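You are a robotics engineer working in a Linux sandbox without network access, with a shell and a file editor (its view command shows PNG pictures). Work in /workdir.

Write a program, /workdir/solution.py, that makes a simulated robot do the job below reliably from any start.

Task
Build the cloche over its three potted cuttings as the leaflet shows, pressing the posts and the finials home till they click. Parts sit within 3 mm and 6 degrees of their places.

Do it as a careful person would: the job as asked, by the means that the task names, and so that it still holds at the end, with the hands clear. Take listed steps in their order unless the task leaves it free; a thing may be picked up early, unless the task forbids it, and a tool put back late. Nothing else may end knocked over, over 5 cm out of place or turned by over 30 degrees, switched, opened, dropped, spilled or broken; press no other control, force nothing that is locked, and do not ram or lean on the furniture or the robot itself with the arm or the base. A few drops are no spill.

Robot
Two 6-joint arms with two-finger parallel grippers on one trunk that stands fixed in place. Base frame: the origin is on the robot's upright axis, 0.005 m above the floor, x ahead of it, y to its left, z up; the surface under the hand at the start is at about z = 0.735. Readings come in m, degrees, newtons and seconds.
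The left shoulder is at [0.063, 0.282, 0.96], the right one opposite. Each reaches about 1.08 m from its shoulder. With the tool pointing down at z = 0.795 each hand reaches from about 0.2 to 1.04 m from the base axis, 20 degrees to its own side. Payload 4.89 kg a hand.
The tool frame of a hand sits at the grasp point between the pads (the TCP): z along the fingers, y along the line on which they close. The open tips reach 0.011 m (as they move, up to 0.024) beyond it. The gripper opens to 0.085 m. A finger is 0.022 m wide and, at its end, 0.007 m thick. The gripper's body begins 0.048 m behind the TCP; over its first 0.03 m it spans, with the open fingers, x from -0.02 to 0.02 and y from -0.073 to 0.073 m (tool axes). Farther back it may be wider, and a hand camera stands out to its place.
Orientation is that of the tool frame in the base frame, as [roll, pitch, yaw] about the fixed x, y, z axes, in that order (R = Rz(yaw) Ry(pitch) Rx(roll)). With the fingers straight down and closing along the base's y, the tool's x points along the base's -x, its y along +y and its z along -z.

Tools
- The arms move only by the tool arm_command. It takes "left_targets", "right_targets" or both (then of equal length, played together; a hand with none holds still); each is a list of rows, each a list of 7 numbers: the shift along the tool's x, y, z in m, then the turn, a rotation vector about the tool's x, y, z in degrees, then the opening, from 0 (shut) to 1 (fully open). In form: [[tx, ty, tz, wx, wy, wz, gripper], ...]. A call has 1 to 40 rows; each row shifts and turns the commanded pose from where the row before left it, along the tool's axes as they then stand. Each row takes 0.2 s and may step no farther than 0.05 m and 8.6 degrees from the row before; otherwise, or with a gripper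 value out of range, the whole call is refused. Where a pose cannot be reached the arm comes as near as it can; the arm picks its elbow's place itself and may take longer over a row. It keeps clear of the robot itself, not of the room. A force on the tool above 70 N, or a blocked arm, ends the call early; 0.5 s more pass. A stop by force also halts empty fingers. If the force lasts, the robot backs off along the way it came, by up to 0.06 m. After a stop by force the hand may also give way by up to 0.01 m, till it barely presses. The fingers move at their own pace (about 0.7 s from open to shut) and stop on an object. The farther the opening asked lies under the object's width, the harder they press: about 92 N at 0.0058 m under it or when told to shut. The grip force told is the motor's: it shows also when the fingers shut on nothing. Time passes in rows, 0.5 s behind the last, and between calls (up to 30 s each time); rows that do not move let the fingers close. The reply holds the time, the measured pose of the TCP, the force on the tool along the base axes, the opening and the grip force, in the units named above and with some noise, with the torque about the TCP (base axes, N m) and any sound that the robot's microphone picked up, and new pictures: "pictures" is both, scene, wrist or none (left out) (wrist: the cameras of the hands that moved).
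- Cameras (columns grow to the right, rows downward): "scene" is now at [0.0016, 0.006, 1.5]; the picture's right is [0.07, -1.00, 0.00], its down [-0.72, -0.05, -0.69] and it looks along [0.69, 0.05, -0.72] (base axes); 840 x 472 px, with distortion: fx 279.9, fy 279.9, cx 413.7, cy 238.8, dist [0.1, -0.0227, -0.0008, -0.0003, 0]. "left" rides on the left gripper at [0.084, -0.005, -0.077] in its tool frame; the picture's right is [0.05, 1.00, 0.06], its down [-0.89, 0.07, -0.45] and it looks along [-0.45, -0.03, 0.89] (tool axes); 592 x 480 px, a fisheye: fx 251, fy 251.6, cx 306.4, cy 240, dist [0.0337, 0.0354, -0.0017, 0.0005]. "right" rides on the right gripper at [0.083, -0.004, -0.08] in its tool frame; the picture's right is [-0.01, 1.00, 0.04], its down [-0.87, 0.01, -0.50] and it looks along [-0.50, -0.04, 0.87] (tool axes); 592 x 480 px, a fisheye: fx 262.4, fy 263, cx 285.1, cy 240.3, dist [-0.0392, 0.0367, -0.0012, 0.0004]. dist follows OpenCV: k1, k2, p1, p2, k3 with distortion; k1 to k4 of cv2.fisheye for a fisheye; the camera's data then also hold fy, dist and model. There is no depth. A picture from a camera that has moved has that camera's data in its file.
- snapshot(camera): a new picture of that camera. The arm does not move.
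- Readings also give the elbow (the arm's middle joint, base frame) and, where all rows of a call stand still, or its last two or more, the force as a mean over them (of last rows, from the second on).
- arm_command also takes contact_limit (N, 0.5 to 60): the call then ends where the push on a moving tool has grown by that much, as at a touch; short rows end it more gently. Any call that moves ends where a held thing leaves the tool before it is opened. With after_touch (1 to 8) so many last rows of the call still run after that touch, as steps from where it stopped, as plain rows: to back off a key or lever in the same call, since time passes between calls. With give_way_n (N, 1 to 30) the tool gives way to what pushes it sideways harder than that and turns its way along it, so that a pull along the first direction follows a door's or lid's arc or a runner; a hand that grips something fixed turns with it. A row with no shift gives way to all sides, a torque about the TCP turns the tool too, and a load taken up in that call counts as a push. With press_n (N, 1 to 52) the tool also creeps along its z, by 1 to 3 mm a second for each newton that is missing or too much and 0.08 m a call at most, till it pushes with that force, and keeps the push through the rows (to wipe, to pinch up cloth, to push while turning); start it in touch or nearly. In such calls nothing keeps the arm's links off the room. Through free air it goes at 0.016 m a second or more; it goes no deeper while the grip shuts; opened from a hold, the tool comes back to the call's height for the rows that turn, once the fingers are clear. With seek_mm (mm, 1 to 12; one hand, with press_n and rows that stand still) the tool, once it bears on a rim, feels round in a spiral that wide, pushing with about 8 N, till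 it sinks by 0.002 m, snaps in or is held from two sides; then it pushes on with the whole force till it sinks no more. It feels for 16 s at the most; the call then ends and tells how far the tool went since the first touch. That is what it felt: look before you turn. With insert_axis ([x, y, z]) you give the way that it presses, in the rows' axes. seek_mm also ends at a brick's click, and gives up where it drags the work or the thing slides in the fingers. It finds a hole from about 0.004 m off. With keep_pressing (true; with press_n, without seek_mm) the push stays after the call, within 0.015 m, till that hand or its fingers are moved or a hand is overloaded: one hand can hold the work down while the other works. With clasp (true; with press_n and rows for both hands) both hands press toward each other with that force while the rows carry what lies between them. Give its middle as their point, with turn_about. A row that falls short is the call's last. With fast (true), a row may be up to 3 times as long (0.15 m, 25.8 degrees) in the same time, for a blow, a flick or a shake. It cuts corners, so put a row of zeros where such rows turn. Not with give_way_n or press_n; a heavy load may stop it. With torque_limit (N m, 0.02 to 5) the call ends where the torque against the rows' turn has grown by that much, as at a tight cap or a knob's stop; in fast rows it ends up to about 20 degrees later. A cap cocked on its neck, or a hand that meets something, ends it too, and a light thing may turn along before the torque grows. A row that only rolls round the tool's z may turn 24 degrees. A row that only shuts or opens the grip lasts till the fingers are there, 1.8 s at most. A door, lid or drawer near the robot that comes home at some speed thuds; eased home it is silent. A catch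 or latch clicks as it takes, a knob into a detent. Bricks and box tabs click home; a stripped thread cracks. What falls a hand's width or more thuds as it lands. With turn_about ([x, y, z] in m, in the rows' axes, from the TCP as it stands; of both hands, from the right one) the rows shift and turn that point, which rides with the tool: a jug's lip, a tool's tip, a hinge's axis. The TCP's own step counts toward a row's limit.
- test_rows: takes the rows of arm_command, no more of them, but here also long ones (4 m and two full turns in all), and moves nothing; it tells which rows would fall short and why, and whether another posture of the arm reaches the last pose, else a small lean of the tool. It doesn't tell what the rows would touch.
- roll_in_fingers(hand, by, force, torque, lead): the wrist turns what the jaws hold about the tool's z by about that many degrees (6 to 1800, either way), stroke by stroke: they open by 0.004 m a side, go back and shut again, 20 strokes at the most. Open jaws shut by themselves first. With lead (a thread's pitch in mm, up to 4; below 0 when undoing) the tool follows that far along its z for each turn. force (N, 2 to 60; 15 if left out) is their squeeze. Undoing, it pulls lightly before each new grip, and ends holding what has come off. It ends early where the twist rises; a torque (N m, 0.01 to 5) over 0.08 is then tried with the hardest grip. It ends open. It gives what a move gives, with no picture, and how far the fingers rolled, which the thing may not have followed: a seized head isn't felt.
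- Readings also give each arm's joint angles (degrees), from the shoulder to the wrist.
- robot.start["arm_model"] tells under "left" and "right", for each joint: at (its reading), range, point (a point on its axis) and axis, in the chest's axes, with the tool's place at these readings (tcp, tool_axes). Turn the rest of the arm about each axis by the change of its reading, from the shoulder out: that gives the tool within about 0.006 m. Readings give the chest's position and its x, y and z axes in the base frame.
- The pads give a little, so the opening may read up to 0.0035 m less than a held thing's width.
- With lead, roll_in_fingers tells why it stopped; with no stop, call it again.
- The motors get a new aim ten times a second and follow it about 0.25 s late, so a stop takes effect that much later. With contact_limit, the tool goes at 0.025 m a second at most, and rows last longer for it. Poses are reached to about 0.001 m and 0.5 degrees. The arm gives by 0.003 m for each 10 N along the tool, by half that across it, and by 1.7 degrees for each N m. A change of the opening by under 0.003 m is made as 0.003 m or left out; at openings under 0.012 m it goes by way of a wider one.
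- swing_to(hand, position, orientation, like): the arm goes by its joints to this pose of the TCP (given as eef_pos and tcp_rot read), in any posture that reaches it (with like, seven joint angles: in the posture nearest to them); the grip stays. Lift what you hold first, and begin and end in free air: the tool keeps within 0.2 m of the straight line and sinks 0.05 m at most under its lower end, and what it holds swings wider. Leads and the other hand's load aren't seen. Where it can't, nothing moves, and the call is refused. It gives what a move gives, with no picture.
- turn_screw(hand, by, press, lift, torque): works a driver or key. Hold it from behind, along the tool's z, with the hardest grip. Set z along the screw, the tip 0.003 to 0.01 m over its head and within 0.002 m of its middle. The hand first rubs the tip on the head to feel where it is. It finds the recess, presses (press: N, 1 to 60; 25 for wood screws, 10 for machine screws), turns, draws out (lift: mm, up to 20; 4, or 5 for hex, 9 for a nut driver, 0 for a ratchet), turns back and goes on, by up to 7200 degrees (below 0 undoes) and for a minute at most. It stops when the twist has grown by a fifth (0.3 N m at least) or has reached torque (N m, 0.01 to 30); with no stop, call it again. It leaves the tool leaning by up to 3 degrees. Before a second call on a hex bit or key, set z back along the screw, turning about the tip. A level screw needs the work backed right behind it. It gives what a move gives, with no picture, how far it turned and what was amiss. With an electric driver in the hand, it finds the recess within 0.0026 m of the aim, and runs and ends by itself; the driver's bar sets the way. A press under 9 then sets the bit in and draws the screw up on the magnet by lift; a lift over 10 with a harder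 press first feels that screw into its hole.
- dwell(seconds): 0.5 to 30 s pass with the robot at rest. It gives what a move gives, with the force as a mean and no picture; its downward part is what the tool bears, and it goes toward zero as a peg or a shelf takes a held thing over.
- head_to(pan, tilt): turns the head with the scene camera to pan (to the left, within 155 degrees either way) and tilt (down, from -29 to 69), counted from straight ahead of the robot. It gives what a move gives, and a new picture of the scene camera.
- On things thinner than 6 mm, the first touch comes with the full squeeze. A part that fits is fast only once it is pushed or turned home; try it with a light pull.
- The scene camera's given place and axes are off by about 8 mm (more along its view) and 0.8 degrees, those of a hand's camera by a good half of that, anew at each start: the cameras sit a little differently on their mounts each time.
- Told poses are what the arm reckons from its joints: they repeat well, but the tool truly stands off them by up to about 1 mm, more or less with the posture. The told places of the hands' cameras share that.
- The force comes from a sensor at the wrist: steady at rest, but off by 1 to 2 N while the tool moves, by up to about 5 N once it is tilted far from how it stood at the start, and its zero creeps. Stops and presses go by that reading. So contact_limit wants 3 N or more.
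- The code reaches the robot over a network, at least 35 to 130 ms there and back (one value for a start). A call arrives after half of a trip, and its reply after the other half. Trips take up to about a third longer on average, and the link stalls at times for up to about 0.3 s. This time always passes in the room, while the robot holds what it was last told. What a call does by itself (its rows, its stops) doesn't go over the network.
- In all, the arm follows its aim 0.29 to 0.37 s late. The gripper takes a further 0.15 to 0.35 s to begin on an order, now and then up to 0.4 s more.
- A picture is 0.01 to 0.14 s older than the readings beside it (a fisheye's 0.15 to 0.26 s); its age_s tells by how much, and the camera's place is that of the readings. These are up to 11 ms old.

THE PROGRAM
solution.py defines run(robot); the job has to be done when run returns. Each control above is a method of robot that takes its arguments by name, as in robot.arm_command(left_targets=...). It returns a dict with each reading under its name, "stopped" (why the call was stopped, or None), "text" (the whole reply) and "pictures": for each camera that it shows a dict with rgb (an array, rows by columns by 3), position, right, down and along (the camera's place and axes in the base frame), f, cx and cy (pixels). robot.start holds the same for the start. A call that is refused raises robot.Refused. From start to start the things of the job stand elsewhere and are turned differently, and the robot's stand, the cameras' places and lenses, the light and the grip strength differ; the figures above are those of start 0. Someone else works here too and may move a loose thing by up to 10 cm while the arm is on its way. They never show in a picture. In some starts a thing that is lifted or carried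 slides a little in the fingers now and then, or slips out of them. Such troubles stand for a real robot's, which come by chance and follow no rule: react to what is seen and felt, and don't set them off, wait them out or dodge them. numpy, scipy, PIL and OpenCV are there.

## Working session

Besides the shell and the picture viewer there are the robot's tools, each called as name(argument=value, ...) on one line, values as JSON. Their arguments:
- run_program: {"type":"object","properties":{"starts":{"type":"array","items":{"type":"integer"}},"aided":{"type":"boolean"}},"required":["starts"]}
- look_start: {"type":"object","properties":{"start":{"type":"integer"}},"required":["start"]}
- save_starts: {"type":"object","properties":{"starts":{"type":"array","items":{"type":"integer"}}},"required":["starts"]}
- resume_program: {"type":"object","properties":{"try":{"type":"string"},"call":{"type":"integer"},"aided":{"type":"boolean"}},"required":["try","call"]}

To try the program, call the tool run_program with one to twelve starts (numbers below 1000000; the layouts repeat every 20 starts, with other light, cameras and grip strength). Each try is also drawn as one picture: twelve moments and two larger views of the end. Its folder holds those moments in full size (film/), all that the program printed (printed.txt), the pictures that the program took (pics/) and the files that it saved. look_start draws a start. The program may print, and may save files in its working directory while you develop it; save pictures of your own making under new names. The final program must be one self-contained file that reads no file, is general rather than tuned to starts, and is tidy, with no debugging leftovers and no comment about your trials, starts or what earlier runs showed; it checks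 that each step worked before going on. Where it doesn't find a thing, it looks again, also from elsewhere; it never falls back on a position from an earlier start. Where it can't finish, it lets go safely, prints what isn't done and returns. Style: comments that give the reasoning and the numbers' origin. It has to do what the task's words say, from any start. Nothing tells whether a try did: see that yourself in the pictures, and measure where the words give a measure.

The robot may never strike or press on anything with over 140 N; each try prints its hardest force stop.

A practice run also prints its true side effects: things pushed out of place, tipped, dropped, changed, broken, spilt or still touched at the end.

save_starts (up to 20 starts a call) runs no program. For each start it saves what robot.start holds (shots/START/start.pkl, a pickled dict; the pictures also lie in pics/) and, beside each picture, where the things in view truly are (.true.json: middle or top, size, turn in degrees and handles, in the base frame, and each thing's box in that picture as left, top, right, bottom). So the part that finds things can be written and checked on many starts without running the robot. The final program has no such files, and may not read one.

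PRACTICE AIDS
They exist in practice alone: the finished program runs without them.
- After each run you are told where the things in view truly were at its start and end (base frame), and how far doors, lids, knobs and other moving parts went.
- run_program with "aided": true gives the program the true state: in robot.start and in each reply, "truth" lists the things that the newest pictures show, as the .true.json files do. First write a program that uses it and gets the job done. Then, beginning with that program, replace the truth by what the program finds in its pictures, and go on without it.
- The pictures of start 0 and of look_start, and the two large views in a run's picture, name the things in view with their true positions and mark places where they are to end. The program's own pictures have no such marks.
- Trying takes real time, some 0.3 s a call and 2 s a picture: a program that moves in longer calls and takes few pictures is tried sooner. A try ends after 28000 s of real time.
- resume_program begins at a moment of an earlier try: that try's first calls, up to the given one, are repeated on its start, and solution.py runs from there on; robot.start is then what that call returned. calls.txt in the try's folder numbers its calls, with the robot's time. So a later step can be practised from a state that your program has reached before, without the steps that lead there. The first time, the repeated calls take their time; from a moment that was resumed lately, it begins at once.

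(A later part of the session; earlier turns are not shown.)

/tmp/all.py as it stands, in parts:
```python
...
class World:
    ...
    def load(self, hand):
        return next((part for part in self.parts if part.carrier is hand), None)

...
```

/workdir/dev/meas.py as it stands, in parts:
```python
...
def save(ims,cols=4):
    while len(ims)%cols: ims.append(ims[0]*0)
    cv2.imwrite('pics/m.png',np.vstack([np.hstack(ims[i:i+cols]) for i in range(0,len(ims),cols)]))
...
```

View /tmp/survey269.png

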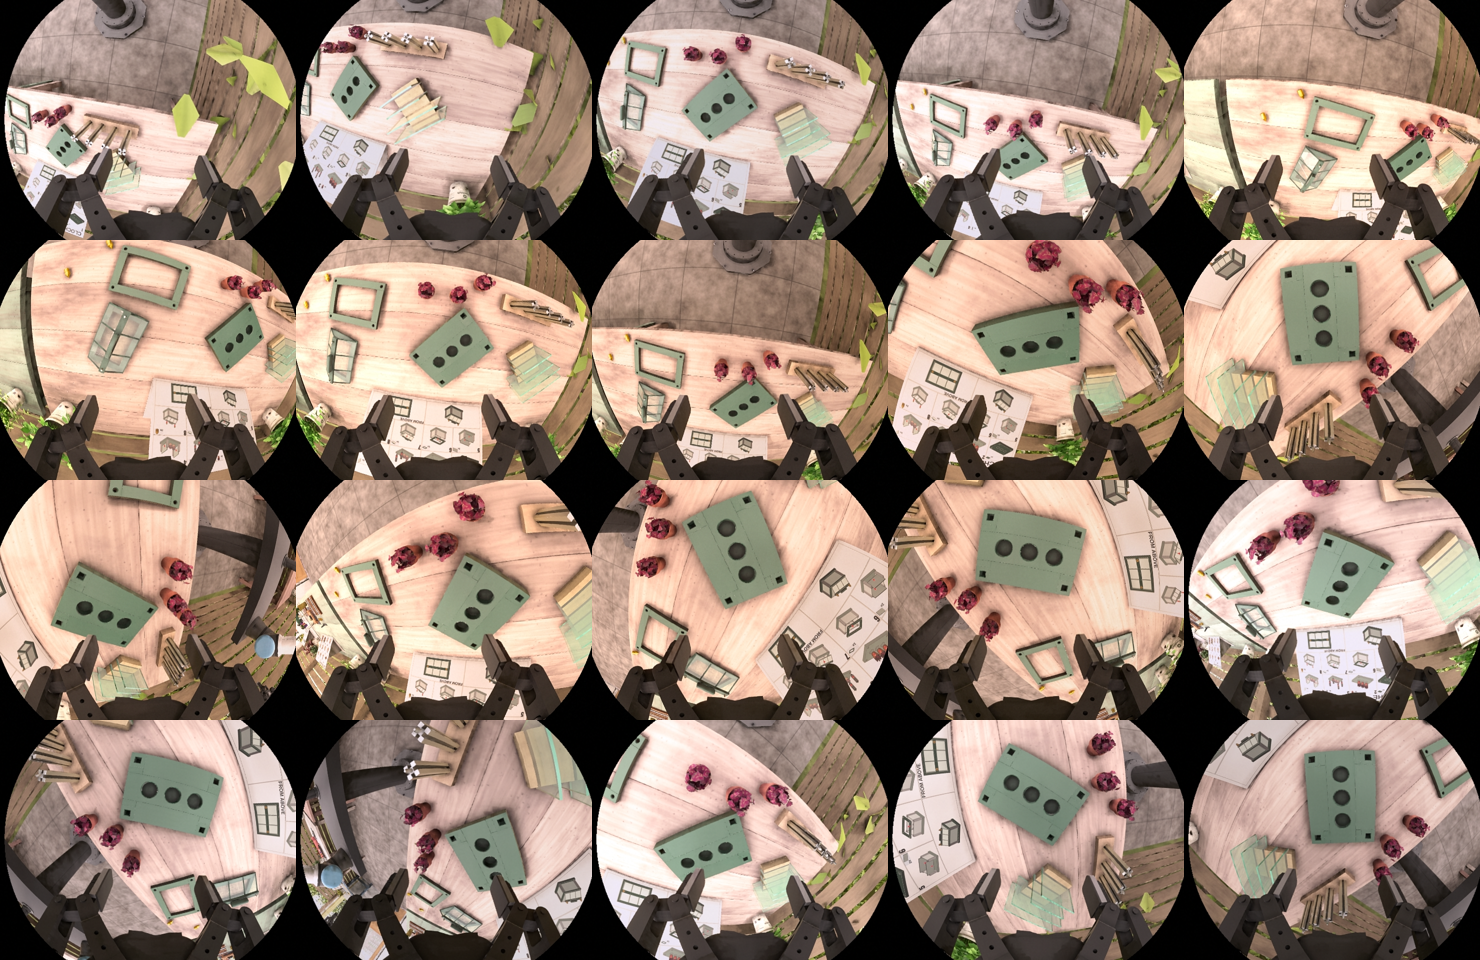

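```bash
cd /workdir && python - <<'E'
from PIL import Image
import glob
W=Image.new('RGB',(4*480,3*320))
for i,d in enumerate(sorted(glob.glob('/workdir/runs/043_start*'))):
    im=Image.open(sorted(glob.glob(d+'/film/*.png'))[-1]); 
    if i==0: print(im.size)
    w,h=im.size
    W.paste(im.crop((int(w*.36),int(h*.2),int(w*.36)+192,int(h*.2)+128)).resize((480,320),Image.LANCZOS),(i%4*480,i//4*320))
W.save('/tmp/leaflets043.png')
E
```

```text
(640, 400)
```

View /tmp/leaflets043.png

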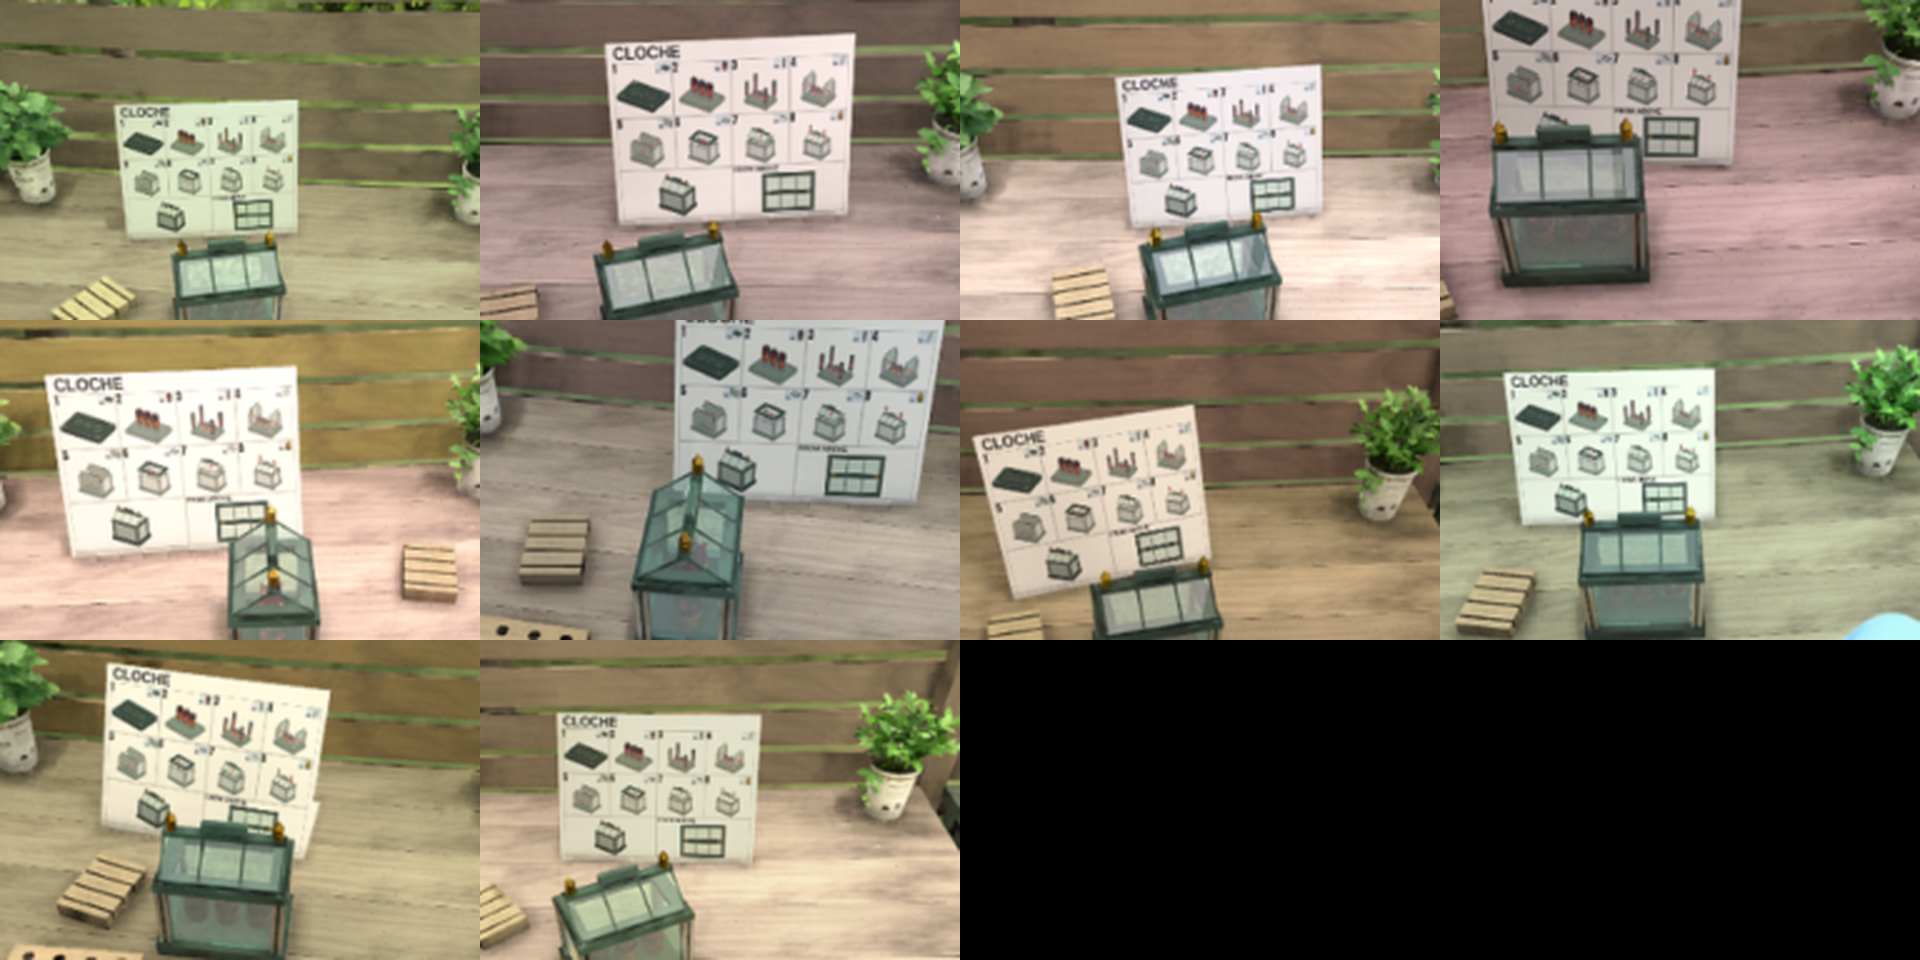

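run_program(starts=[270,271,272,273,274,275,276,277,278,279])

```text
start 270: the program ran to its end; ended at 988 s after 523 calls; force stops 0; side effects: none; picture: runs/044_start270/film.png
truly, at the start (base frame, m): cloche base middle [0.795, 0.021, 0.744], turned 98.0 degrees; potted coleus cutting middle [0.583, 0.101, 0.775], turned 119.0 degrees; potted coleus cutting middle [0.59, -0.084, 0.775], turned -66.0 degrees; potted coleus cutting middle [0.576, 0.016, 0.775], turned 131.0 degrees; short acrylic pane middle [0.774, 0.269, 0.792], turned 79.0 degrees; short acrylic pane middle [0.809, 0.262, 0.792], turned 79.0 degrees; long acrylic pane middle [0.843, 0.255, 0.792], turned 79.0 degrees; long acrylic pane middle [0.878, 0.248, 0.792], turned 79.0 degrees; cloche top frame middle [0.624, -0.236, 0.738], turned -85.0 degrees; cloche roof middle [0.84, -0.227, 0.771], turned 161.0 degrees; grooved post middle [0.591, 0.344, 0.806], turned -173.0 degrees; grooved post middle [0.591, 0.295, 0.806], turned 164.0 degrees; grooved post middle [0.591, 0.246, 0.806], turned -67.0 degrees; grooved post middle [0.591, 0.197, 0.806], turned 110.0 degrees; brass finial middle [0.779, -0.447, 0.739], turned -155.0 degrees; brass finial middle [0.634, -0.382, 0.739], turned 126.0 degrees
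truly, at the end (base frame, m): cloche base middle [0.737, 0.042, 0.744], turned 99.0 degrees; potted coleus cutting middle [0.738, 0.042, 0.783], turned -22.0 degrees; potted coleus cutting middle [0.73, 0.093, 0.783], turned 32.0 degrees; potted coleus cutting middle [0.746, -0.008, 0.783], turned 65.0 degrees; short acrylic pane middle [0.723, 0.13, 0.81], turned 9.0 degrees; short acrylic pane middle [0.751, -0.046, 0.81], turned 9.0 degrees; long acrylic pane middle [0.678, 0.033, 0.81], turned -81.0 degrees; long acrylic pane middle [0.796, 0.051, 0.81], turned -81.0 degrees; cloche top frame middle [0.737, 0.041, 0.872], turned -81.0 degrees; cloche roof middle [0.738, 0.043, 0.912], turned -81.0 degrees; grooved post middle [0.665, 0.12, 0.809], turned -81.0 degrees; grooved post middle [0.781, 0.139, 0.809], turned 99.0 degrees; grooved post middle [0.809, -0.036, 0.809], turned -81.0 degrees; grooved post middle [0.693, -0.055, 0.809], turned 99.0 degrees; brass finial middle [0.725, 0.12, 0.947], turned 97.0 degrees; brass finial middle [0.75, -0.035, 0.947], turned 38.0 degrees
Setback: the right arm was stopped: stopped in row 19 (right hand): the held thing left the tool; the commanded pose is now the measured one.
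The cloche is built.

start 271: the program ran to its end; ended at 897 s after 498 calls; force stops 0; side effects: none; picture: runs/044_start271/film.png
truly, at the start (base frame, m): cloche base middle [0.584, 0.264, 0.758], turned -83.0 degrees; potted coleus cutting middle [0.453, 0.273, 0.787], turned 153.0 degrees; potted coleus cutting middle [0.766, 0.118, 0.787], turned -9.0 degrees; potted coleus cutting middle [0.482, 0.207, 0.787], turned 28.0 degrees; short acrylic pane middle [0.796, -0.039, 0.803], turned 14.0 degrees; short acrylic pane middle [0.788, -0.006, 0.803], turned -166.0 degrees; long acrylic pane middle [0.785, 0.028, 0.803], turned -167.0 degrees; long acrylic pane middle [0.772, 0.059, 0.803], turned -166.0 degrees; cloche top frame middle [0.61, 0.016, 0.752], turned 87.0 degrees; cloche roof middle [0.662, 0.478, 0.783], turned -111.0 degrees; grooved post middle [0.435, 0.554, 0.816], turned -150.0 degrees; grooved post middle [0.446, 0.509, 0.816], turned -176.0 degrees; grooved post middle [0.458, 0.463, 0.816], turned 63.0 degrees; grooved post middle [0.469, 0.418, 0.816], turned -81.0 degrees; brass finial middle [0.679, -0.131, 0.753], turned 76.0 degrees; brass finial middle [0.63, -0.18, 0.753], turned 42.0 degrees
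truly, at the end (base frame, m): cloche base middle [0.583, 0.264, 0.758], turned -83.0 degrees; potted coleus cutting middle [0.589, 0.215, 0.794], turned -109.0 degrees; potted coleus cutting middle [0.576, 0.312, 0.794], turned 130.0 degrees; potted coleus cutting middle [0.583, 0.263, 0.794], turned -55.0 degrees; short acrylic pane middle [0.572, 0.347, 0.82], turned 7.0 degrees; short acrylic pane middle [0.593, 0.18, 0.82], turned -173.0 degrees; long acrylic pane middle [0.527, 0.256, 0.82], turned 97.0 degrees; long acrylic pane middle [0.638, 0.27, 0.82], turned 97.0 degrees; cloche top frame middle [0.583, 0.264, 0.879], turned 97.0 degrees; cloche roof middle [0.582, 0.263, 0.917], turned 97.0 degrees; grooved post middle [0.628, 0.354, 0.819], turned 97.0 degrees; grooved post middle [0.538, 0.174, 0.819], turned 98.0 degrees; grooved post middle [0.649, 0.187, 0.819], turned 8.0 degrees; grooved post middle [0.517, 0.34, 0.819], turned -173.0 degrees; brass finial middle [0.592, 0.189, 0.95], turned -71.0 degrees; brass finial middle [0.572, 0.337, 0.95], turned 152.0 degrees
Setback: the right arm was stopped: stopped in row 27 (right hand): the held thing left the tool; the commanded pose is now the measured one.
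The cloche is built.

start 272: the program ran to its end; ended at 901 s after 473 calls; force stops 0; side effects: none; picture: runs/044_start272/film.png
truly, at the start (base frame, m): cloche base middle [0.618, 0.07, 0.756], turned -107.0 degrees; potted coleus cutting middle [0.469, 0.191, 0.785], turned -83.0 degrees; potted coleus cutting middle [0.49, 0.083, 0.785], turned 95.0 degrees; potted coleus cutting middle [0.795, 0.049, 0.785], turned -117.0 degrees; short acrylic pane middle [0.627, 0.294, 0.802], turned 115.0 degrees; short acrylic pane middle [0.658, 0.308, 0.802], turned 115.0 degrees; long acrylic pane middle [0.688, 0.322, 0.802], turned 115.0 degrees; long acrylic pane middle [0.718, 0.335, 0.802], turned 115.0 degrees; cloche top frame middle [0.496, -0.141, 0.751], turned -95.0 degrees; cloche roof middle [0.689, -0.182, 0.782], turned 1.0 degrees; grooved post middle [0.595, 0.461, 0.815], turned 70.0 degrees; grooved post middle [0.563, 0.427, 0.815], turned -120.0 degrees; grooved post middle [0.531, 0.394, 0.815], turned -22.0 degrees; grooved post middle [0.499, 0.361, 0.815], turned 41.0 degrees; brass finial middle [0.713, -0.318, 0.752], turned 68.0 degrees; brass finial middle [0.615, -0.291, 0.752], turned -10.0 degrees
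truly, at the end (base frame, m): cloche base middle [0.619, 0.07, 0.756], turned -107.0 degrees; potted coleus cutting middle [0.62, 0.07, 0.793], turned -25.0 degrees; potted coleus cutting middle [0.605, 0.024, 0.793], turned 168.0 degrees; potted coleus cutting middle [0.634, 0.116, 0.793], turned -28.0 degrees; short acrylic pane middle [0.644, 0.15, 0.818], turned 163.0 degrees; short acrylic pane middle [0.595, -0.009, 0.818], turned 163.0 degrees; long acrylic pane middle [0.672, 0.054, 0.818], turned 73.0 degrees; long acrylic pane middle [0.566, 0.086, 0.818], turned 73.0 degrees; cloche top frame middle [0.619, 0.07, 0.877], turned -107.0 degrees; cloche roof middle [0.62, 0.069, 0.914], turned 73.0 degrees; grooved post middle [0.696, 0.133, 0.817], turned -17.0 degrees; grooved post middle [0.541, 0.006, 0.817], turned 163.0 degrees; grooved post middle [0.648, -0.026, 0.817], turned -107.0 degrees; grooved post middle [0.59, 0.165, 0.817], turned -17.0 degrees; brass finial middle [0.599, -0.002, 0.947], turned -14.0 degrees; brass finial middle [0.641, 0.14, 0.947], turned -106.0 degrees
Setback: the finial has slipped out of the fingers.
The cloche is built.

start 273: the program ran to its end; ended at 957 s after 422 calls; force stops 0; side effects: none; picture: runs/044_start273/film.png
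truly, at the start (base frame, m): cloche base middle [0.701, 0.086, 0.748], turned -99.0 degrees; potted coleus cutting middle [0.571, 0.164, 0.778], turned 20.0 degrees; potted coleus cutting middle [0.58, 0.053, 0.778], turned -93.0 degrees; potted coleus cutting middle [0.839, 0.129, 0.778], turned -85.0 degrees; short acrylic pane middle [0.752, -0.216, 0.795], turned 104.0 degrees; short acrylic pane middle [0.786, -0.207, 0.795], turned 104.0 degrees; long acrylic pane middle [0.819, -0.199, 0.795], turned 104.0 degrees; long acrylic pane middle [0.853, -0.191, 0.795], turned 104.0 degrees; cloche top frame middle [0.618, -0.144, 0.743], turned -85.0 degrees; cloche roof middle [0.828, 0.307, 0.775], turned -120.0 degrees; grooved post middle [0.611, 0.427, 0.809], turned -23.0 degrees; grooved post middle [0.621, 0.38, 0.809], turned -20.0 degrees; grooved post middle [0.631, 0.333, 0.809], turned -121.0 degrees; grooved post middle [0.641, 0.286, 0.809], turned 145.0 degrees; brass finial middle [0.547, -0.019, 0.744], turned 20.0 degrees; brass finial middle [0.791, -0.363, 0.744], turned 33.0 degrees
truly, at the end (base frame, m): cloche base middle [0.658, 0.09, 0.748], turned -84.0 degrees; potted coleus cutting middle [0.665, 0.041, 0.786], turned -63.0 degrees; potted coleus cutting middle [0.659, 0.091, 0.786], turned 2.0 degrees; potted coleus cutting middle [0.654, 0.14, 0.786], turned 26.0 degrees; short acrylic pane middle [0.667, 0.004, 0.813], turned -174.0 degrees; short acrylic pane middle [0.762, -0.062, 0.738], turned 90.0 degrees; long acrylic pane middle [0.823, -0.199, 0.795], turned 104.0 degrees; long acrylic pane middle [0.853, -0.191, 0.795], turned 104.0 degrees; cloche top frame middle [0.618, -0.144, 0.743], turned -85.0 degrees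; cloche roof middle [0.828, 0.307, 0.775], turned -120.0 degrees; grooved post middle [0.61, -0.001, 0.812], turned -84.0 degrees; grooved post middle [0.592, 0.17, 0.812], turned -84.0 degrees; grooved post middle [0.724, 0.01, 0.812], turned -174.0 degrees; grooved post middle [0.707, 0.182, 0.812], turned 96.0 degrees; brass finial middle [0.77, 0.409, 0.743], turned 60.0 degrees; brass finial middle [0.791, -0.363, 0.744], turned 33.0 degrees
Setback: the right arm was stopped: stopped in row 10 (right hand): the held thing left the tool; the commanded pose is now the measured one.
Setback: no hand can take the short pane to its place.
Setback: no hand can take the short pane to its place.
Setback: the short pane is not to be seen.
Setback: no hand can take the short pane to its place.
Setback: no hand can take the short pane to its place.
Setback: no hand can take the short pane to its place.
Setback: no hand can take the short pane to its place.
Setback: no hand can take the short pane to its place.
Giving up: no hand can take the short pane to its place.
Not built in: short pane, long pane, long pane, frame, roof, finial, finial.

start 274: the program ran to its end; ended at 1113 s after 554 calls; force stops 0; side effects: none; picture: runs/044_start274/film.png
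truly, at the start (base frame, m): cloche base middle [0.802, 0.027, 0.747], turned -113.0 degrees; potted coleus cutting middle [0.635, 0.127, 0.776], turned -11.0 degrees; potted coleus cutting middle [0.96, 0.076, 0.776], turned -22.0 degrees; potted coleus cutting middle [0.63, 0.007, 0.776], turned -125.0 degrees; short acrylic pane middle [0.753, 0.337, 0.793], turned 66.0 degrees; short acrylic pane middle [0.784, 0.323, 0.793], turned 66.0 degrees; long acrylic pane middle [0.815, 0.309, 0.793], turned 66.0 degrees; long acrylic pane middle [0.845, 0.296, 0.793], turned 66.0 degrees; cloche top frame middle [0.671, -0.266, 0.741], turned -80.0 degrees; cloche roof middle [0.894, -0.201, 0.773], turned 153.0 degrees; grooved post middle [0.618, 0.354, 0.806], turned 81.0 degrees; grooved post middle [0.618, 0.307, 0.806], turned 178.0 degrees; grooved post middle [0.619, 0.261, 0.806], turned 18.0 degrees; grooved post middle [0.62, 0.214, 0.806], turned 7.0 degrees; brass finial middle [0.64, -0.095, 0.742], turned 139.0 degrees; brass finial middle [0.851, -0.341, 0.742], turned -109.0 degrees
truly, at the end (base frame, m): cloche base middle [0.772, 0.053, 0.747], turned -98.0 degrees; potted coleus cutting middle [0.772, 0.053, 0.784], turned -154.0 degrees; potted coleus cutting middle [0.779, 0.101, 0.784], turned -75.0 degrees; potted coleus cutting middle [0.767, 0.005, 0.784], turned -42.0 degrees; short acrylic pane middle [0.761, -0.029, 0.81], turned -8.0 degrees; short acrylic pane middle [0.785, 0.137, 0.81], turned -8.0 degrees; long acrylic pane middle [0.828, 0.046, 0.81], turned -98.0 degrees; long acrylic pane middle [0.717, 0.062, 0.81], turned -98.0 degrees; cloche top frame middle [0.773, 0.053, 0.868], turned 82.0 degrees; cloche roof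 middle [0.773, 0.053, 0.906], turned 83.0 degrees; grooved post middle [0.816, -0.038, 0.809], turned 82.0 degrees; grooved post middle [0.705, -0.022, 0.809], turned 82.0 degrees; grooved post middle [0.84, 0.128, 0.809], turned -9.0 degrees; grooved post middle [0.729, 0.144, 0.809], turned 82.0 degrees; brass finial middle [0.763, -0.02, 0.94], turned 33.0 degrees; brass finial middle [0.783, 0.127, 0.94], turned -37.0 degrees
Setback: the base is not where it was.
Setback: the fingers met something on their way to the frame.
Setback: the fingers shut to 16.0 mm on the roof.
The cloche is built.

start 275: the program ran to its end; ended at 837 s after 466 calls; force stops 0; side effects: none; picture: runs/044_start275/film.png
truly, at the start (base frame, m): cloche base middle [0.844, -0.03, 0.756], turned 10.0 degrees; potted coleus cutting middle [0.665, 0.339, 0.785], turned -70.0 degrees; potted coleus cutting middle [0.672, -0.071, 0.785], turned 162.0 degrees; potted coleus cutting middle [0.603, -0.138, 0.785], turned -76.0 degrees; short acrylic pane middle [0.828, -0.25, 0.802], turned 62.0 degrees; short acrylic pane middle [0.859, -0.266, 0.802], turned 62.0 degrees; long acrylic pane middle [0.889, -0.282, 0.802], turned -117.0 degrees; long acrylic pane middle [0.92, -0.298, 0.802], turned 62.0 degrees; cloche top frame middle [0.663, -0.297, 0.75], turned -110.0 degrees; cloche roof middle [0.908, 0.22, 0.782], turned 120.0 degrees; grooved post middle [0.678, 0.244, 0.816], turned -126.0 degrees; grooved post middle [0.688, 0.198, 0.816], turned 122.0 degrees; grooved post middle [0.697, 0.151, 0.816], turned 105.0 degrees; grooved post middle [0.706, 0.104, 0.816], turned 100.0 degrees; brass finial middle [0.651, -0.483, 0.751], turned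 -99.0 degrees; brass finial middle [0.57, -0.481, 0.751], turned 178.0 degrees
truly, at the end (base frame, m): cloche base middle [0.735, -0.069, 0.756], turned -1.0 degrees; potted coleus cutting middle [0.786, -0.07, 0.793], turned -71.0 degrees; potted coleus cutting middle [0.686, -0.068, 0.793], turned 160.0 degrees; potted coleus cutting middle [0.736, -0.07, 0.793], turned -169.0 degrees; short acrylic pane middle [0.649, -0.066, 0.82], turned 89.0 degrees; short acrylic pane middle [0.821, -0.07, 0.82], turned 89.0 degrees; long acrylic pane middle [0.734, -0.126, 0.82], turned 179.0 degrees; long acrylic pane middle [0.736, -0.011, 0.82], turned -1.0 degrees; cloche top frame middle [0.736, -0.068, 0.88], turned 179.0 degrees; cloche roof middle [0.735, -0.069, 0.918], turned 179.0 degrees; grooved post middle [0.82, -0.128, 0.819], turned 179.0 degrees; grooved post middle [0.823, -0.013, 0.819], turned 179.0 degrees; grooved post middle [0.648, -0.124, 0.819], turned 178.0 degrees; grooved post middle [0.651, -0.009, 0.819], turned -2.0 degrees; brass finial middle [0.659, -0.067, 0.953], turned 178.0 degrees; brass finial middle [0.812, -0.07, 0.953], turned 158.0 degrees
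The cloche is built.

start 276: the program ran to its end; ended at 994 s after 510 calls; force stops 0; side effects: none; picture: runs/044_start276/film.png
truly, at the start (base frame, m): cloche base middle [0.793, 0.09, 0.745], turned -75.0 degrees; potted coleus cutting middle [0.641, 0.138, 0.775], turned -178.0 degrees; potted coleus cutting middle [0.887, -0.068, 0.775], turned -8.0 degrees; potted coleus cutting middle [0.624, 0.027, 0.775], turned -41.0 degrees; short acrylic pane middle [0.848, 0.332, 0.791], turned 93.0 degrees; short acrylic pane middle [0.882, 0.334, 0.791], turned 93.0 degrees; long acrylic pane middle [0.916, 0.336, 0.791], turned 93.0 degrees; long acrylic pane middle [0.95, 0.338, 0.791], turned 93.0 degrees; cloche top frame middle [0.673, -0.185, 0.739], turned -98.0 degrees; cloche roof middle [0.882, -0.226, 0.771], turned 105.0 degrees; grooved post middle [0.731, 0.46, 0.805], turned 29.0 degrees; grooved post middle [0.737, 0.413, 0.805], turned 86.0 degrees; grooved post middle [0.742, 0.366, 0.805], turned 17.0 degrees; grooved post middle [0.747, 0.319, 0.805], turned -152.0 degrees; brass finial middle [0.737, -0.33, 0.74], turned -137.0 degrees; brass finial middle [0.677, -0.318, 0.74], turned -82.0 degrees
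truly, at the end (base frame, m): cloche base middle [0.737, 0.072, 0.745], turned -74.0 degrees; potted coleus cutting middle [0.737, 0.073, 0.782], turned 93.0 degrees; potted coleus cutting middle [0.724, 0.119, 0.782], turned 52.0 degrees; potted coleus cutting middle [0.751, 0.025, 0.782], turned -145.0 degrees; short acrylic pane middle [0.714, 0.155, 0.809], turned 16.0 degrees; short acrylic pane middle [0.759, -0.01, 0.809], turned 16.0 degrees; long acrylic pane middle [0.682, 0.057, 0.809], turned -74.0 degrees; long acrylic pane middle [0.792, 0.089, 0.809], turned -74.0 degrees; cloche top frame middle [0.737, 0.072, 0.868], turned -74.0 degrees; cloche roof middle [0.738, 0.073, 0.907], turned -74.0 degrees; grooved post middle [0.705, -0.025, 0.808], turned 16.0 degrees; grooved post middle [0.659, 0.139, 0.808], turned 16.0 degrees; grooved post middle [0.768, 0.17, 0.808], turned 106.0 degrees; grooved post middle [0.815, 0.006, 0.808], turned -164.0 degrees; brass finial middle [0.759, 0.0, 0.941], turned 39.0 degrees; brass finial middle [0.718, 0.146, 0.941], turned 106.0 degrees
Setback: the finial is not where it was.
The cloche is built.

start 277: the program ran to its end; ended at 798 s after 450 calls; force stops 0; side effects: none; picture: runs/044_start277/film.png
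truly, at the start (base frame, m): cloche base middle [0.705, 0.046, 0.743], turned -81.0 degrees; potted coleus cutting middle [0.815, 0.068, 0.773], turned -147.0 degrees; potted coleus cutting middle [0.556, 0.102, 0.773], turned -94.0 degrees; potted coleus cutting middle [0.541, -0.065, 0.773], turned 29.0 degrees; short acrylic pane middle [0.775, 0.223, 0.789], turned 83.0 degrees; short acrylic pane middle [0.808, 0.218, 0.789], turned 83.0 degrees; long acrylic pane middle [0.842, 0.214, 0.789], turned 83.0 degrees; long acrylic pane middle [0.875, 0.21, 0.789], turned 83.0 degrees; cloche top frame middle [0.588, -0.223, 0.738], turned -95.0 degrees; cloche roof middle [0.757, -0.271, 0.769], turned 70.0 degrees; grooved post middle [0.659, 0.412, 0.802], turned 129.0 degrees; grooved post middle [0.647, 0.366, 0.802], turned 29.0 degrees; grooved post middle [0.636, 0.321, 0.802], turned -68.0 degrees; grooved post middle [0.624, 0.275, 0.802], turned -160.0 degrees; brass finial middle [0.7, -0.401, 0.739], turned 172.0 degrees; brass finial middle [0.549, -0.361, 0.739], turned 89.0 degrees
truly, at the end (base frame, m): cloche base middle [0.705, 0.046, 0.743], turned -81.0 degrees; potted coleus cutting middle [0.698, 0.094, 0.78], turned 87.0 degrees; potted coleus cutting middle [0.714, -0.002, 0.78], turned 155.0 degrees; potted coleus cutting middle [0.706, 0.046, 0.78], turned -112.0 degrees; short acrylic pane middle [0.719, -0.038, 0.806], turned 9.0 degrees; short acrylic pane middle [0.693, 0.129, 0.806], turned 9.0 degrees; long acrylic pane middle [0.761, 0.054, 0.806], turned -81.0 degrees; long acrylic pane middle [0.65, 0.037, 0.806], turned -81.0 degrees; cloche top frame middle [0.706, 0.046, 0.865], turned -81.0 degrees; cloche roof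 middle [0.706, 0.045, 0.903], turned 99.0 degrees; grooved post middle [0.774, -0.029, 0.805], turned 99.0 degrees; grooved post middle [0.747, 0.138, 0.805], turned -81.0 degrees; grooved post middle [0.663, -0.046, 0.805], turned 9.0 degrees; grooved post middle [0.636, 0.12, 0.805], turned -81.0 degrees; brass finial middle [0.694, 0.119, 0.937], turned -21.0 degrees; brass finial middle [0.719, -0.029, 0.937], turned -81.0 degrees
The cloche is built.

start 278: the program ran to its end; ended at 894 s after 475 calls; force stops 0; side effects: none; picture: runs/044_start278/film.png
truly, at the start (base frame, m): cloche base middle [0.823, 0.023, 0.746], turned -104.0 degrees; potted coleus cutting middle [0.655, 0.103, 0.777], turned -109.0 degrees; potted coleus cutting middle [0.663, 0.04, 0.777], turned -133.0 degrees; potted coleus cutting middle [0.601, -0.055, 0.777], turned -72.0 degrees; short acrylic pane middle [0.765, 0.23, 0.794], turned 99.0 degrees; short acrylic pane middle [0.799, 0.235, 0.794], turned 99.0 degrees; long acrylic pane middle [0.834, 0.24, 0.794], turned 99.0 degrees; long acrylic pane middle [0.868, 0.245, 0.794], turned 99.0 degrees; cloche top frame middle [0.66, -0.229, 0.741], turned -104.0 degrees; cloche roof middle [0.905, -0.323, 0.773], turned -56.0 degrees; grooved post middle [0.659, 0.357, 0.807], turned 140.0 degrees; grooved post middle [0.657, 0.309, 0.807], turned -27.0 degrees; grooved post middle [0.655, 0.26, 0.807], turned -110.0 degrees; grooved post middle [0.654, 0.212, 0.807], turned -15.0 degrees; brass finial middle [0.709, -0.427, 0.742], turned -121.0 degrees; brass finial middle [0.586, -0.418, 0.742], turned 68.0 degrees
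truly, at the end (base frame, m): cloche base middle [0.743, 0.043, 0.746], turned -103.0 degrees; potted coleus cutting middle [0.743, 0.044, 0.784], turned 103.0 degrees; potted coleus cutting middle [0.733, -0.006, 0.784], turned 79.0 degrees; potted coleus cutting middle [0.754, 0.092, 0.784], turned -175.0 degrees; short acrylic pane middle [0.762, 0.127, 0.811], turned 167.0 degrees; short acrylic pane middle [0.724, -0.042, 0.811], turned 167.0 degrees; long acrylic pane middle [0.8, 0.029, 0.811], turned 77.0 degrees; long acrylic pane middle [0.687, 0.056, 0.811], turned 77.0 degrees; cloche top frame middle [0.744, 0.043, 0.872], turned -103.0 degrees; cloche roof middle [0.744, 0.042, 0.911], turned 77.0 degrees; grooved post middle [0.78, -0.055, 0.81], turned 77.0 degrees; grooved post middle [0.819, 0.115, 0.81], turned -13.0 degrees; grooved post middle [0.667, -0.028, 0.81], turned 167.0 degrees; grooved post middle [0.706, 0.141, 0.81], turned -13.0 degrees; brass finial middle [0.727, -0.033, 0.946], turned 13.0 degrees; brass finial middle [0.762, 0.117, 0.946], turned 163.0 degrees
Setback: the fingers shut to 0.0 mm on the finial.
The cloche is built.

start 279: the program ran to its end; ended at 894 s after 451 calls; force stops 0; side effects: none; picture: runs/044_start279/film.png
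truly, at the start (base frame, m): cloche base middle [0.788, 0.103, 0.747], turned -2.0 degrees; potted coleus cutting middle [0.922, 0.254, 0.777], turned 46.0 degrees; potted coleus cutting middle [0.913, -0.096, 0.777], turned -120.0 degrees; potted coleus cutting middle [0.639, 0.176, 0.777], turned -27.0 degrees; short acrylic pane middle [0.862, -0.255, 0.794], turned 106.0 degrees; short acrylic pane middle [0.895, -0.246, 0.794], turned 106.0 degrees; long acrylic pane middle [0.928, -0.237, 0.794], turned 106.0 degrees; long acrylic pane middle [0.96, -0.228, 0.794], turned 106.0 degrees; cloche top frame middle [0.74, -0.099, 0.742], turned -114.0 degrees; cloche roof middle [0.798, 0.292, 0.774], turned -96.0 degrees; grooved post middle [0.613, 0.45, 0.807], turned 78.0 degrees; grooved post middle [0.62, 0.403, 0.807], turned 41.0 degrees; grooved post middle [0.628, 0.356, 0.807], turned -139.0 degrees; grooved post middle [0.635, 0.309, 0.807], turned 41.0 degrees; brass finial middle [0.688, -0.255, 0.743], turned 93.0 degrees; brass finial middle [0.614, -0.197, 0.743], turned 152.0 degrees
truly, at the end (base frame, m): cloche base middle [0.737, 0.103, 0.747], turned -14.0 degrees; potted coleus cutting middle [0.736, 0.104, 0.785], turned -13.0 degrees; potted coleus cutting middle [0.689, 0.115, 0.785], turned -74.0 degrees; potted coleus cutting middle [0.785, 0.09, 0.785], turned -131.0 degrees; short acrylic pane middle [0.654, 0.124, 0.811], turned -104.0 degrees; short acrylic pane middle [0.82, 0.083, 0.811], turned -104.0 degrees; long acrylic pane middle [0.723, 0.048, 0.811], turned 166.0 degrees; long acrylic pane middle [0.751, 0.158, 0.811], turned 166.0 degrees; cloche top frame middle [0.737, 0.103, 0.871], turned 166.0 degrees;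 cloche roof middle [0.737, 0.103, 0.909], turned 166.0 degrees; grooved post middle [0.64, 0.069, 0.81], turned -104.0 degrees; grooved post middle [0.833, 0.137, 0.81], turned 166.0 degrees; grooved post middle [0.668, 0.179, 0.81], turned -14.0 degrees; grooved post middle [0.806, 0.027, 0.81], turned -104.0 degrees; brass finial middle [0.663, 0.122, 0.944], turned 158.0 degrees; brass finial middle [0.811, 0.085, 0.944], turned 166.0 degrees
The cloche is built.
```

View /workdir/runs/044_start273/film.png

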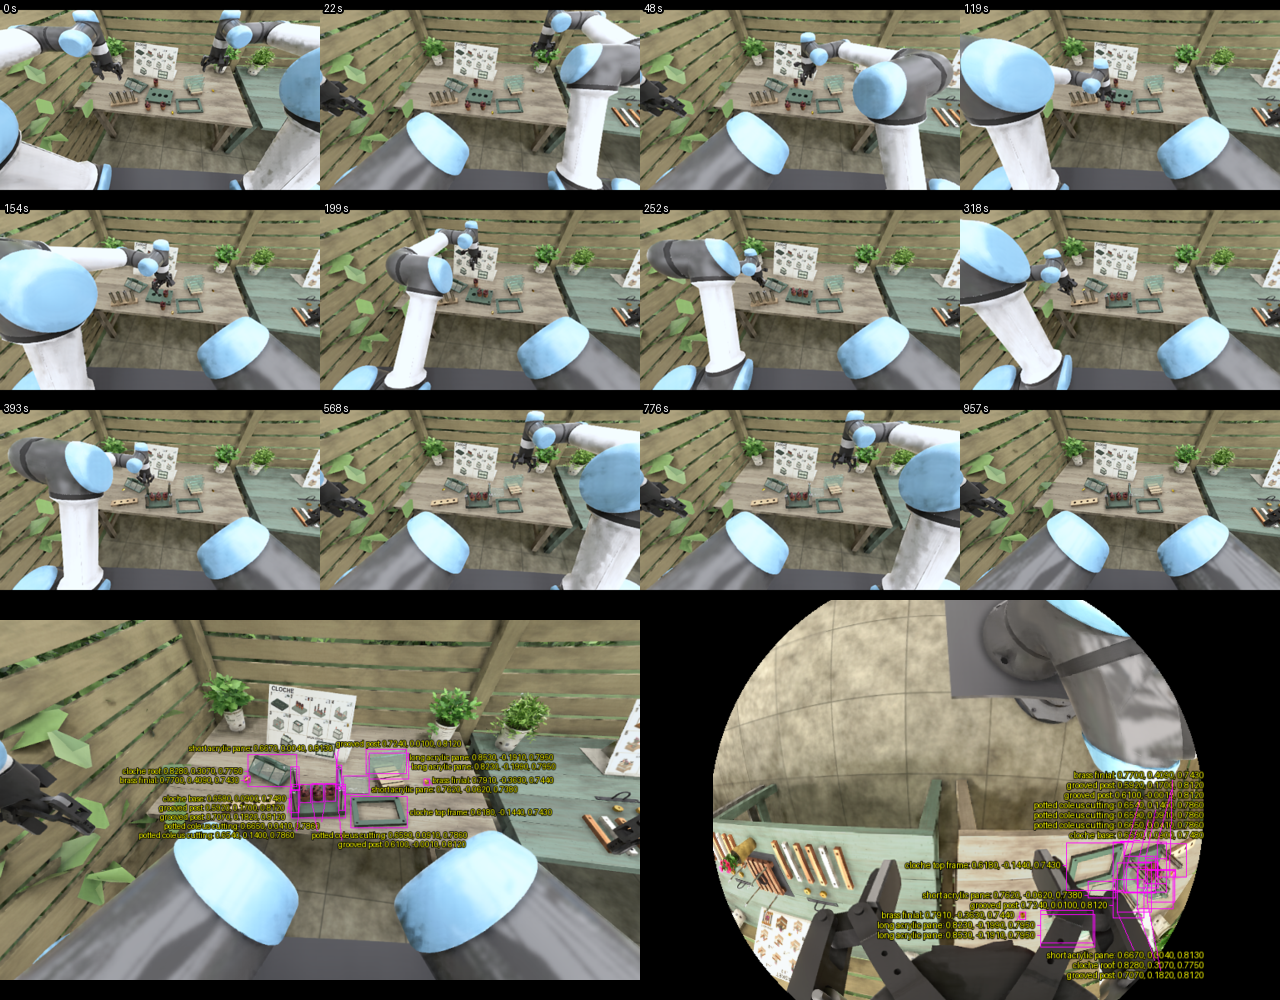

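```bash
cd /workdir && cat > dev/sheet.py <<'E'
from PIL import Image, ImageDraw
import glob,sys,json
d,out=sys.argv[1],sys.argv[2]
fs=sorted(glob.glob(f'/workdir/runs/{d}/pics/*.png'),key=lambda f:int(f.split('/')[-1].split('_')[0]))[3:]
if len(sys.argv)==3:
    print(len(fs)); print(' | '.join('%d %s %s'%(i,f.split('_')[-1][0],[round(x,2) for x in json.load(open(f[:-3]+'json'))['position']]) for i,f in enumerate(fs) if i>=int(out))); sys.exit()
I=[int(a) for a in sys.argv[3:]]; n=4
W=Image.new('RGB',(n*444,-(-len(I)//n)*360))
for k,i in enumerate(I):
    im=Image.open(fs[i]).convert('RGB').resize((444,360)); ImageDraw.Draw(im).text((4,4),str(i),fill='yellow'); W.paste(im,(k%n*444,k//n*360))
W.save(out)
E
python dev/sheet.py 044_start274 50
```

```text
131
50 l [0.5, 0.05, 1.11] | 51 r [0.5, -0.37, 1.11] | 52 r [0.76, -0.35, 1.11] | 53 r [0.71, -0.07, 1.11] | 54 r [0.5, -0.07, 1.11] | 55 l [0.59, 0.23, 1.05] | 56 l [0.62, 0.39, 1.05] | 57 l [0.62, 0.22, 0.99] | 58 l [0.62, 0.22, 0.93] | 59 l [0.62, -0.02, 0.98] | 60 l [0.62, -0.02, 1.0] | 61 l [0.54, 0.23, 0.99] | 62 l [0.54, 0.23, 0.93] | 63 l [0.76, 0.13, 0.98] | 64 l [0.76, 0.13, 1.0] | 65 l [0.52, 0.36, 0.98] | 66 l [0.52, 0.37, 0.91] | 67 l [0.72, -0.03, 0.96] | 68 l [0.72, -0.03, 0.98] | 69 l [0.76, 0.24, 0.99] | 70 l [0.76, 0.24, 0.92] | 71 l [0.7, 0.14, 1.07] | 72 l [0.7, 0.14, 1.0] | 73 l [0.73, 0.26, 0.99] | 74 l [0.73, 0.26, 0.92] | 75 l [0.68, -0.02, 1.07] | 76 l [0.68, -0.02, 1.0] | 77 l [0.82, 0.22, 0.99] | 78 l [0.82, 0.22, 0.92] | 79 l [0.72, 0.14, 1.07] | 80 l [0.72, 0.14, 1.0] | 81 l [0.79, 0.23, 0.99] | 82 l [0.79, 0.23, 0.92] | 83 l [0.83, 0.13, 1.07] | 84 l [0.83, 0.13, 1.0] | 85 r [0.79, -0.03, 1.05] | 86 r [0.69, 0.1, 1.05] | 87 r [0.71, -0.18, 0.9] | 88 l [0.5, 0.35, 1.11] | 89 l [0.76, 0.33, 1.11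] | 90 l [0.71, 0.06, 1.11] | 91 l [0.5, 0.05, 1.11] | 92 r [0.5, -0.37, 1.11] | 93 r [0.76, -0.35, 1.11] | 94 r [0.7, -0.07, 1.11] | 95 r [0.5, -0.07, 1.11] | 96 r [0.79, -0.03, 1.05] | 97 r [0.69, 0.1, 1.05] | 98 r [0.72, -0.25, 0.9] | 99 r [0.72, -0.25, 0.84] | 100 r [0.71, -0.02, 1.01] | 101 r [0.71, -0.02, 1.03] | 102 r [0.79, -0.03, 1.05] | 103 r [0.69, 0.1, 1.06] | 104 r [0.8, -0.16, 0.94] | 105 l [0.5, 0.36, 1.11] | 106 l [0.76, 0.33, 1.11] | 107 l [0.71, 0.06, 1.11] | 108 l [0.5, 0.06, 1.11] | 109 r [0.5, -0.37, 1.11] | 110 r [0.76, -0.34, 1.11] | 111 r [0.7, -0.07, 1.11] | 112 r [0.5, -0.07, 1.11] | 113 r [0.79, -0.03, 1.06] | 114 r [0.69, 0.1, 1.06] | 115 r [0.97, -0.23, 0.96] | 116 r [0.97, -0.23, 0.9] | 117 r [0.77, -0.03, 1.07] | 118 r [0.76, -0.04, 1.09] | 119 r [0.7, -0.25, 0.85] | 120 r [0.7, -0.25, 0.79] | 121 r [0.65, -0.28, 0.9] | 122 r [0.65, -0.28, 0.84] | 123 r [0.76, -0.1, 1.07] | 124 r [0.76, -0.1, 1.1] | 125 r [0.82, -0.46, 0.85] | 126 r [0.82, -0.45, 0.79] | 127 l [0.56, -0.12, 0.9] | 128 l [0.56, -0.12, 0.84] | 129 l [0.79, 0.21, 1.07] | 130 l [0.79, 0.21, 1.1]
```

```bash
cd /workdir && python dev/sheet.py 044_start274 /tmp/s274.png 2 44 45 46 49 87 93 98 104 110 115 118; sed -n 1,1p runs/044_start274/calls.txt; grep -n -i "stop" runs/044_start274/calls.txt | head
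```

```text
1 3.8 s arm_command
```

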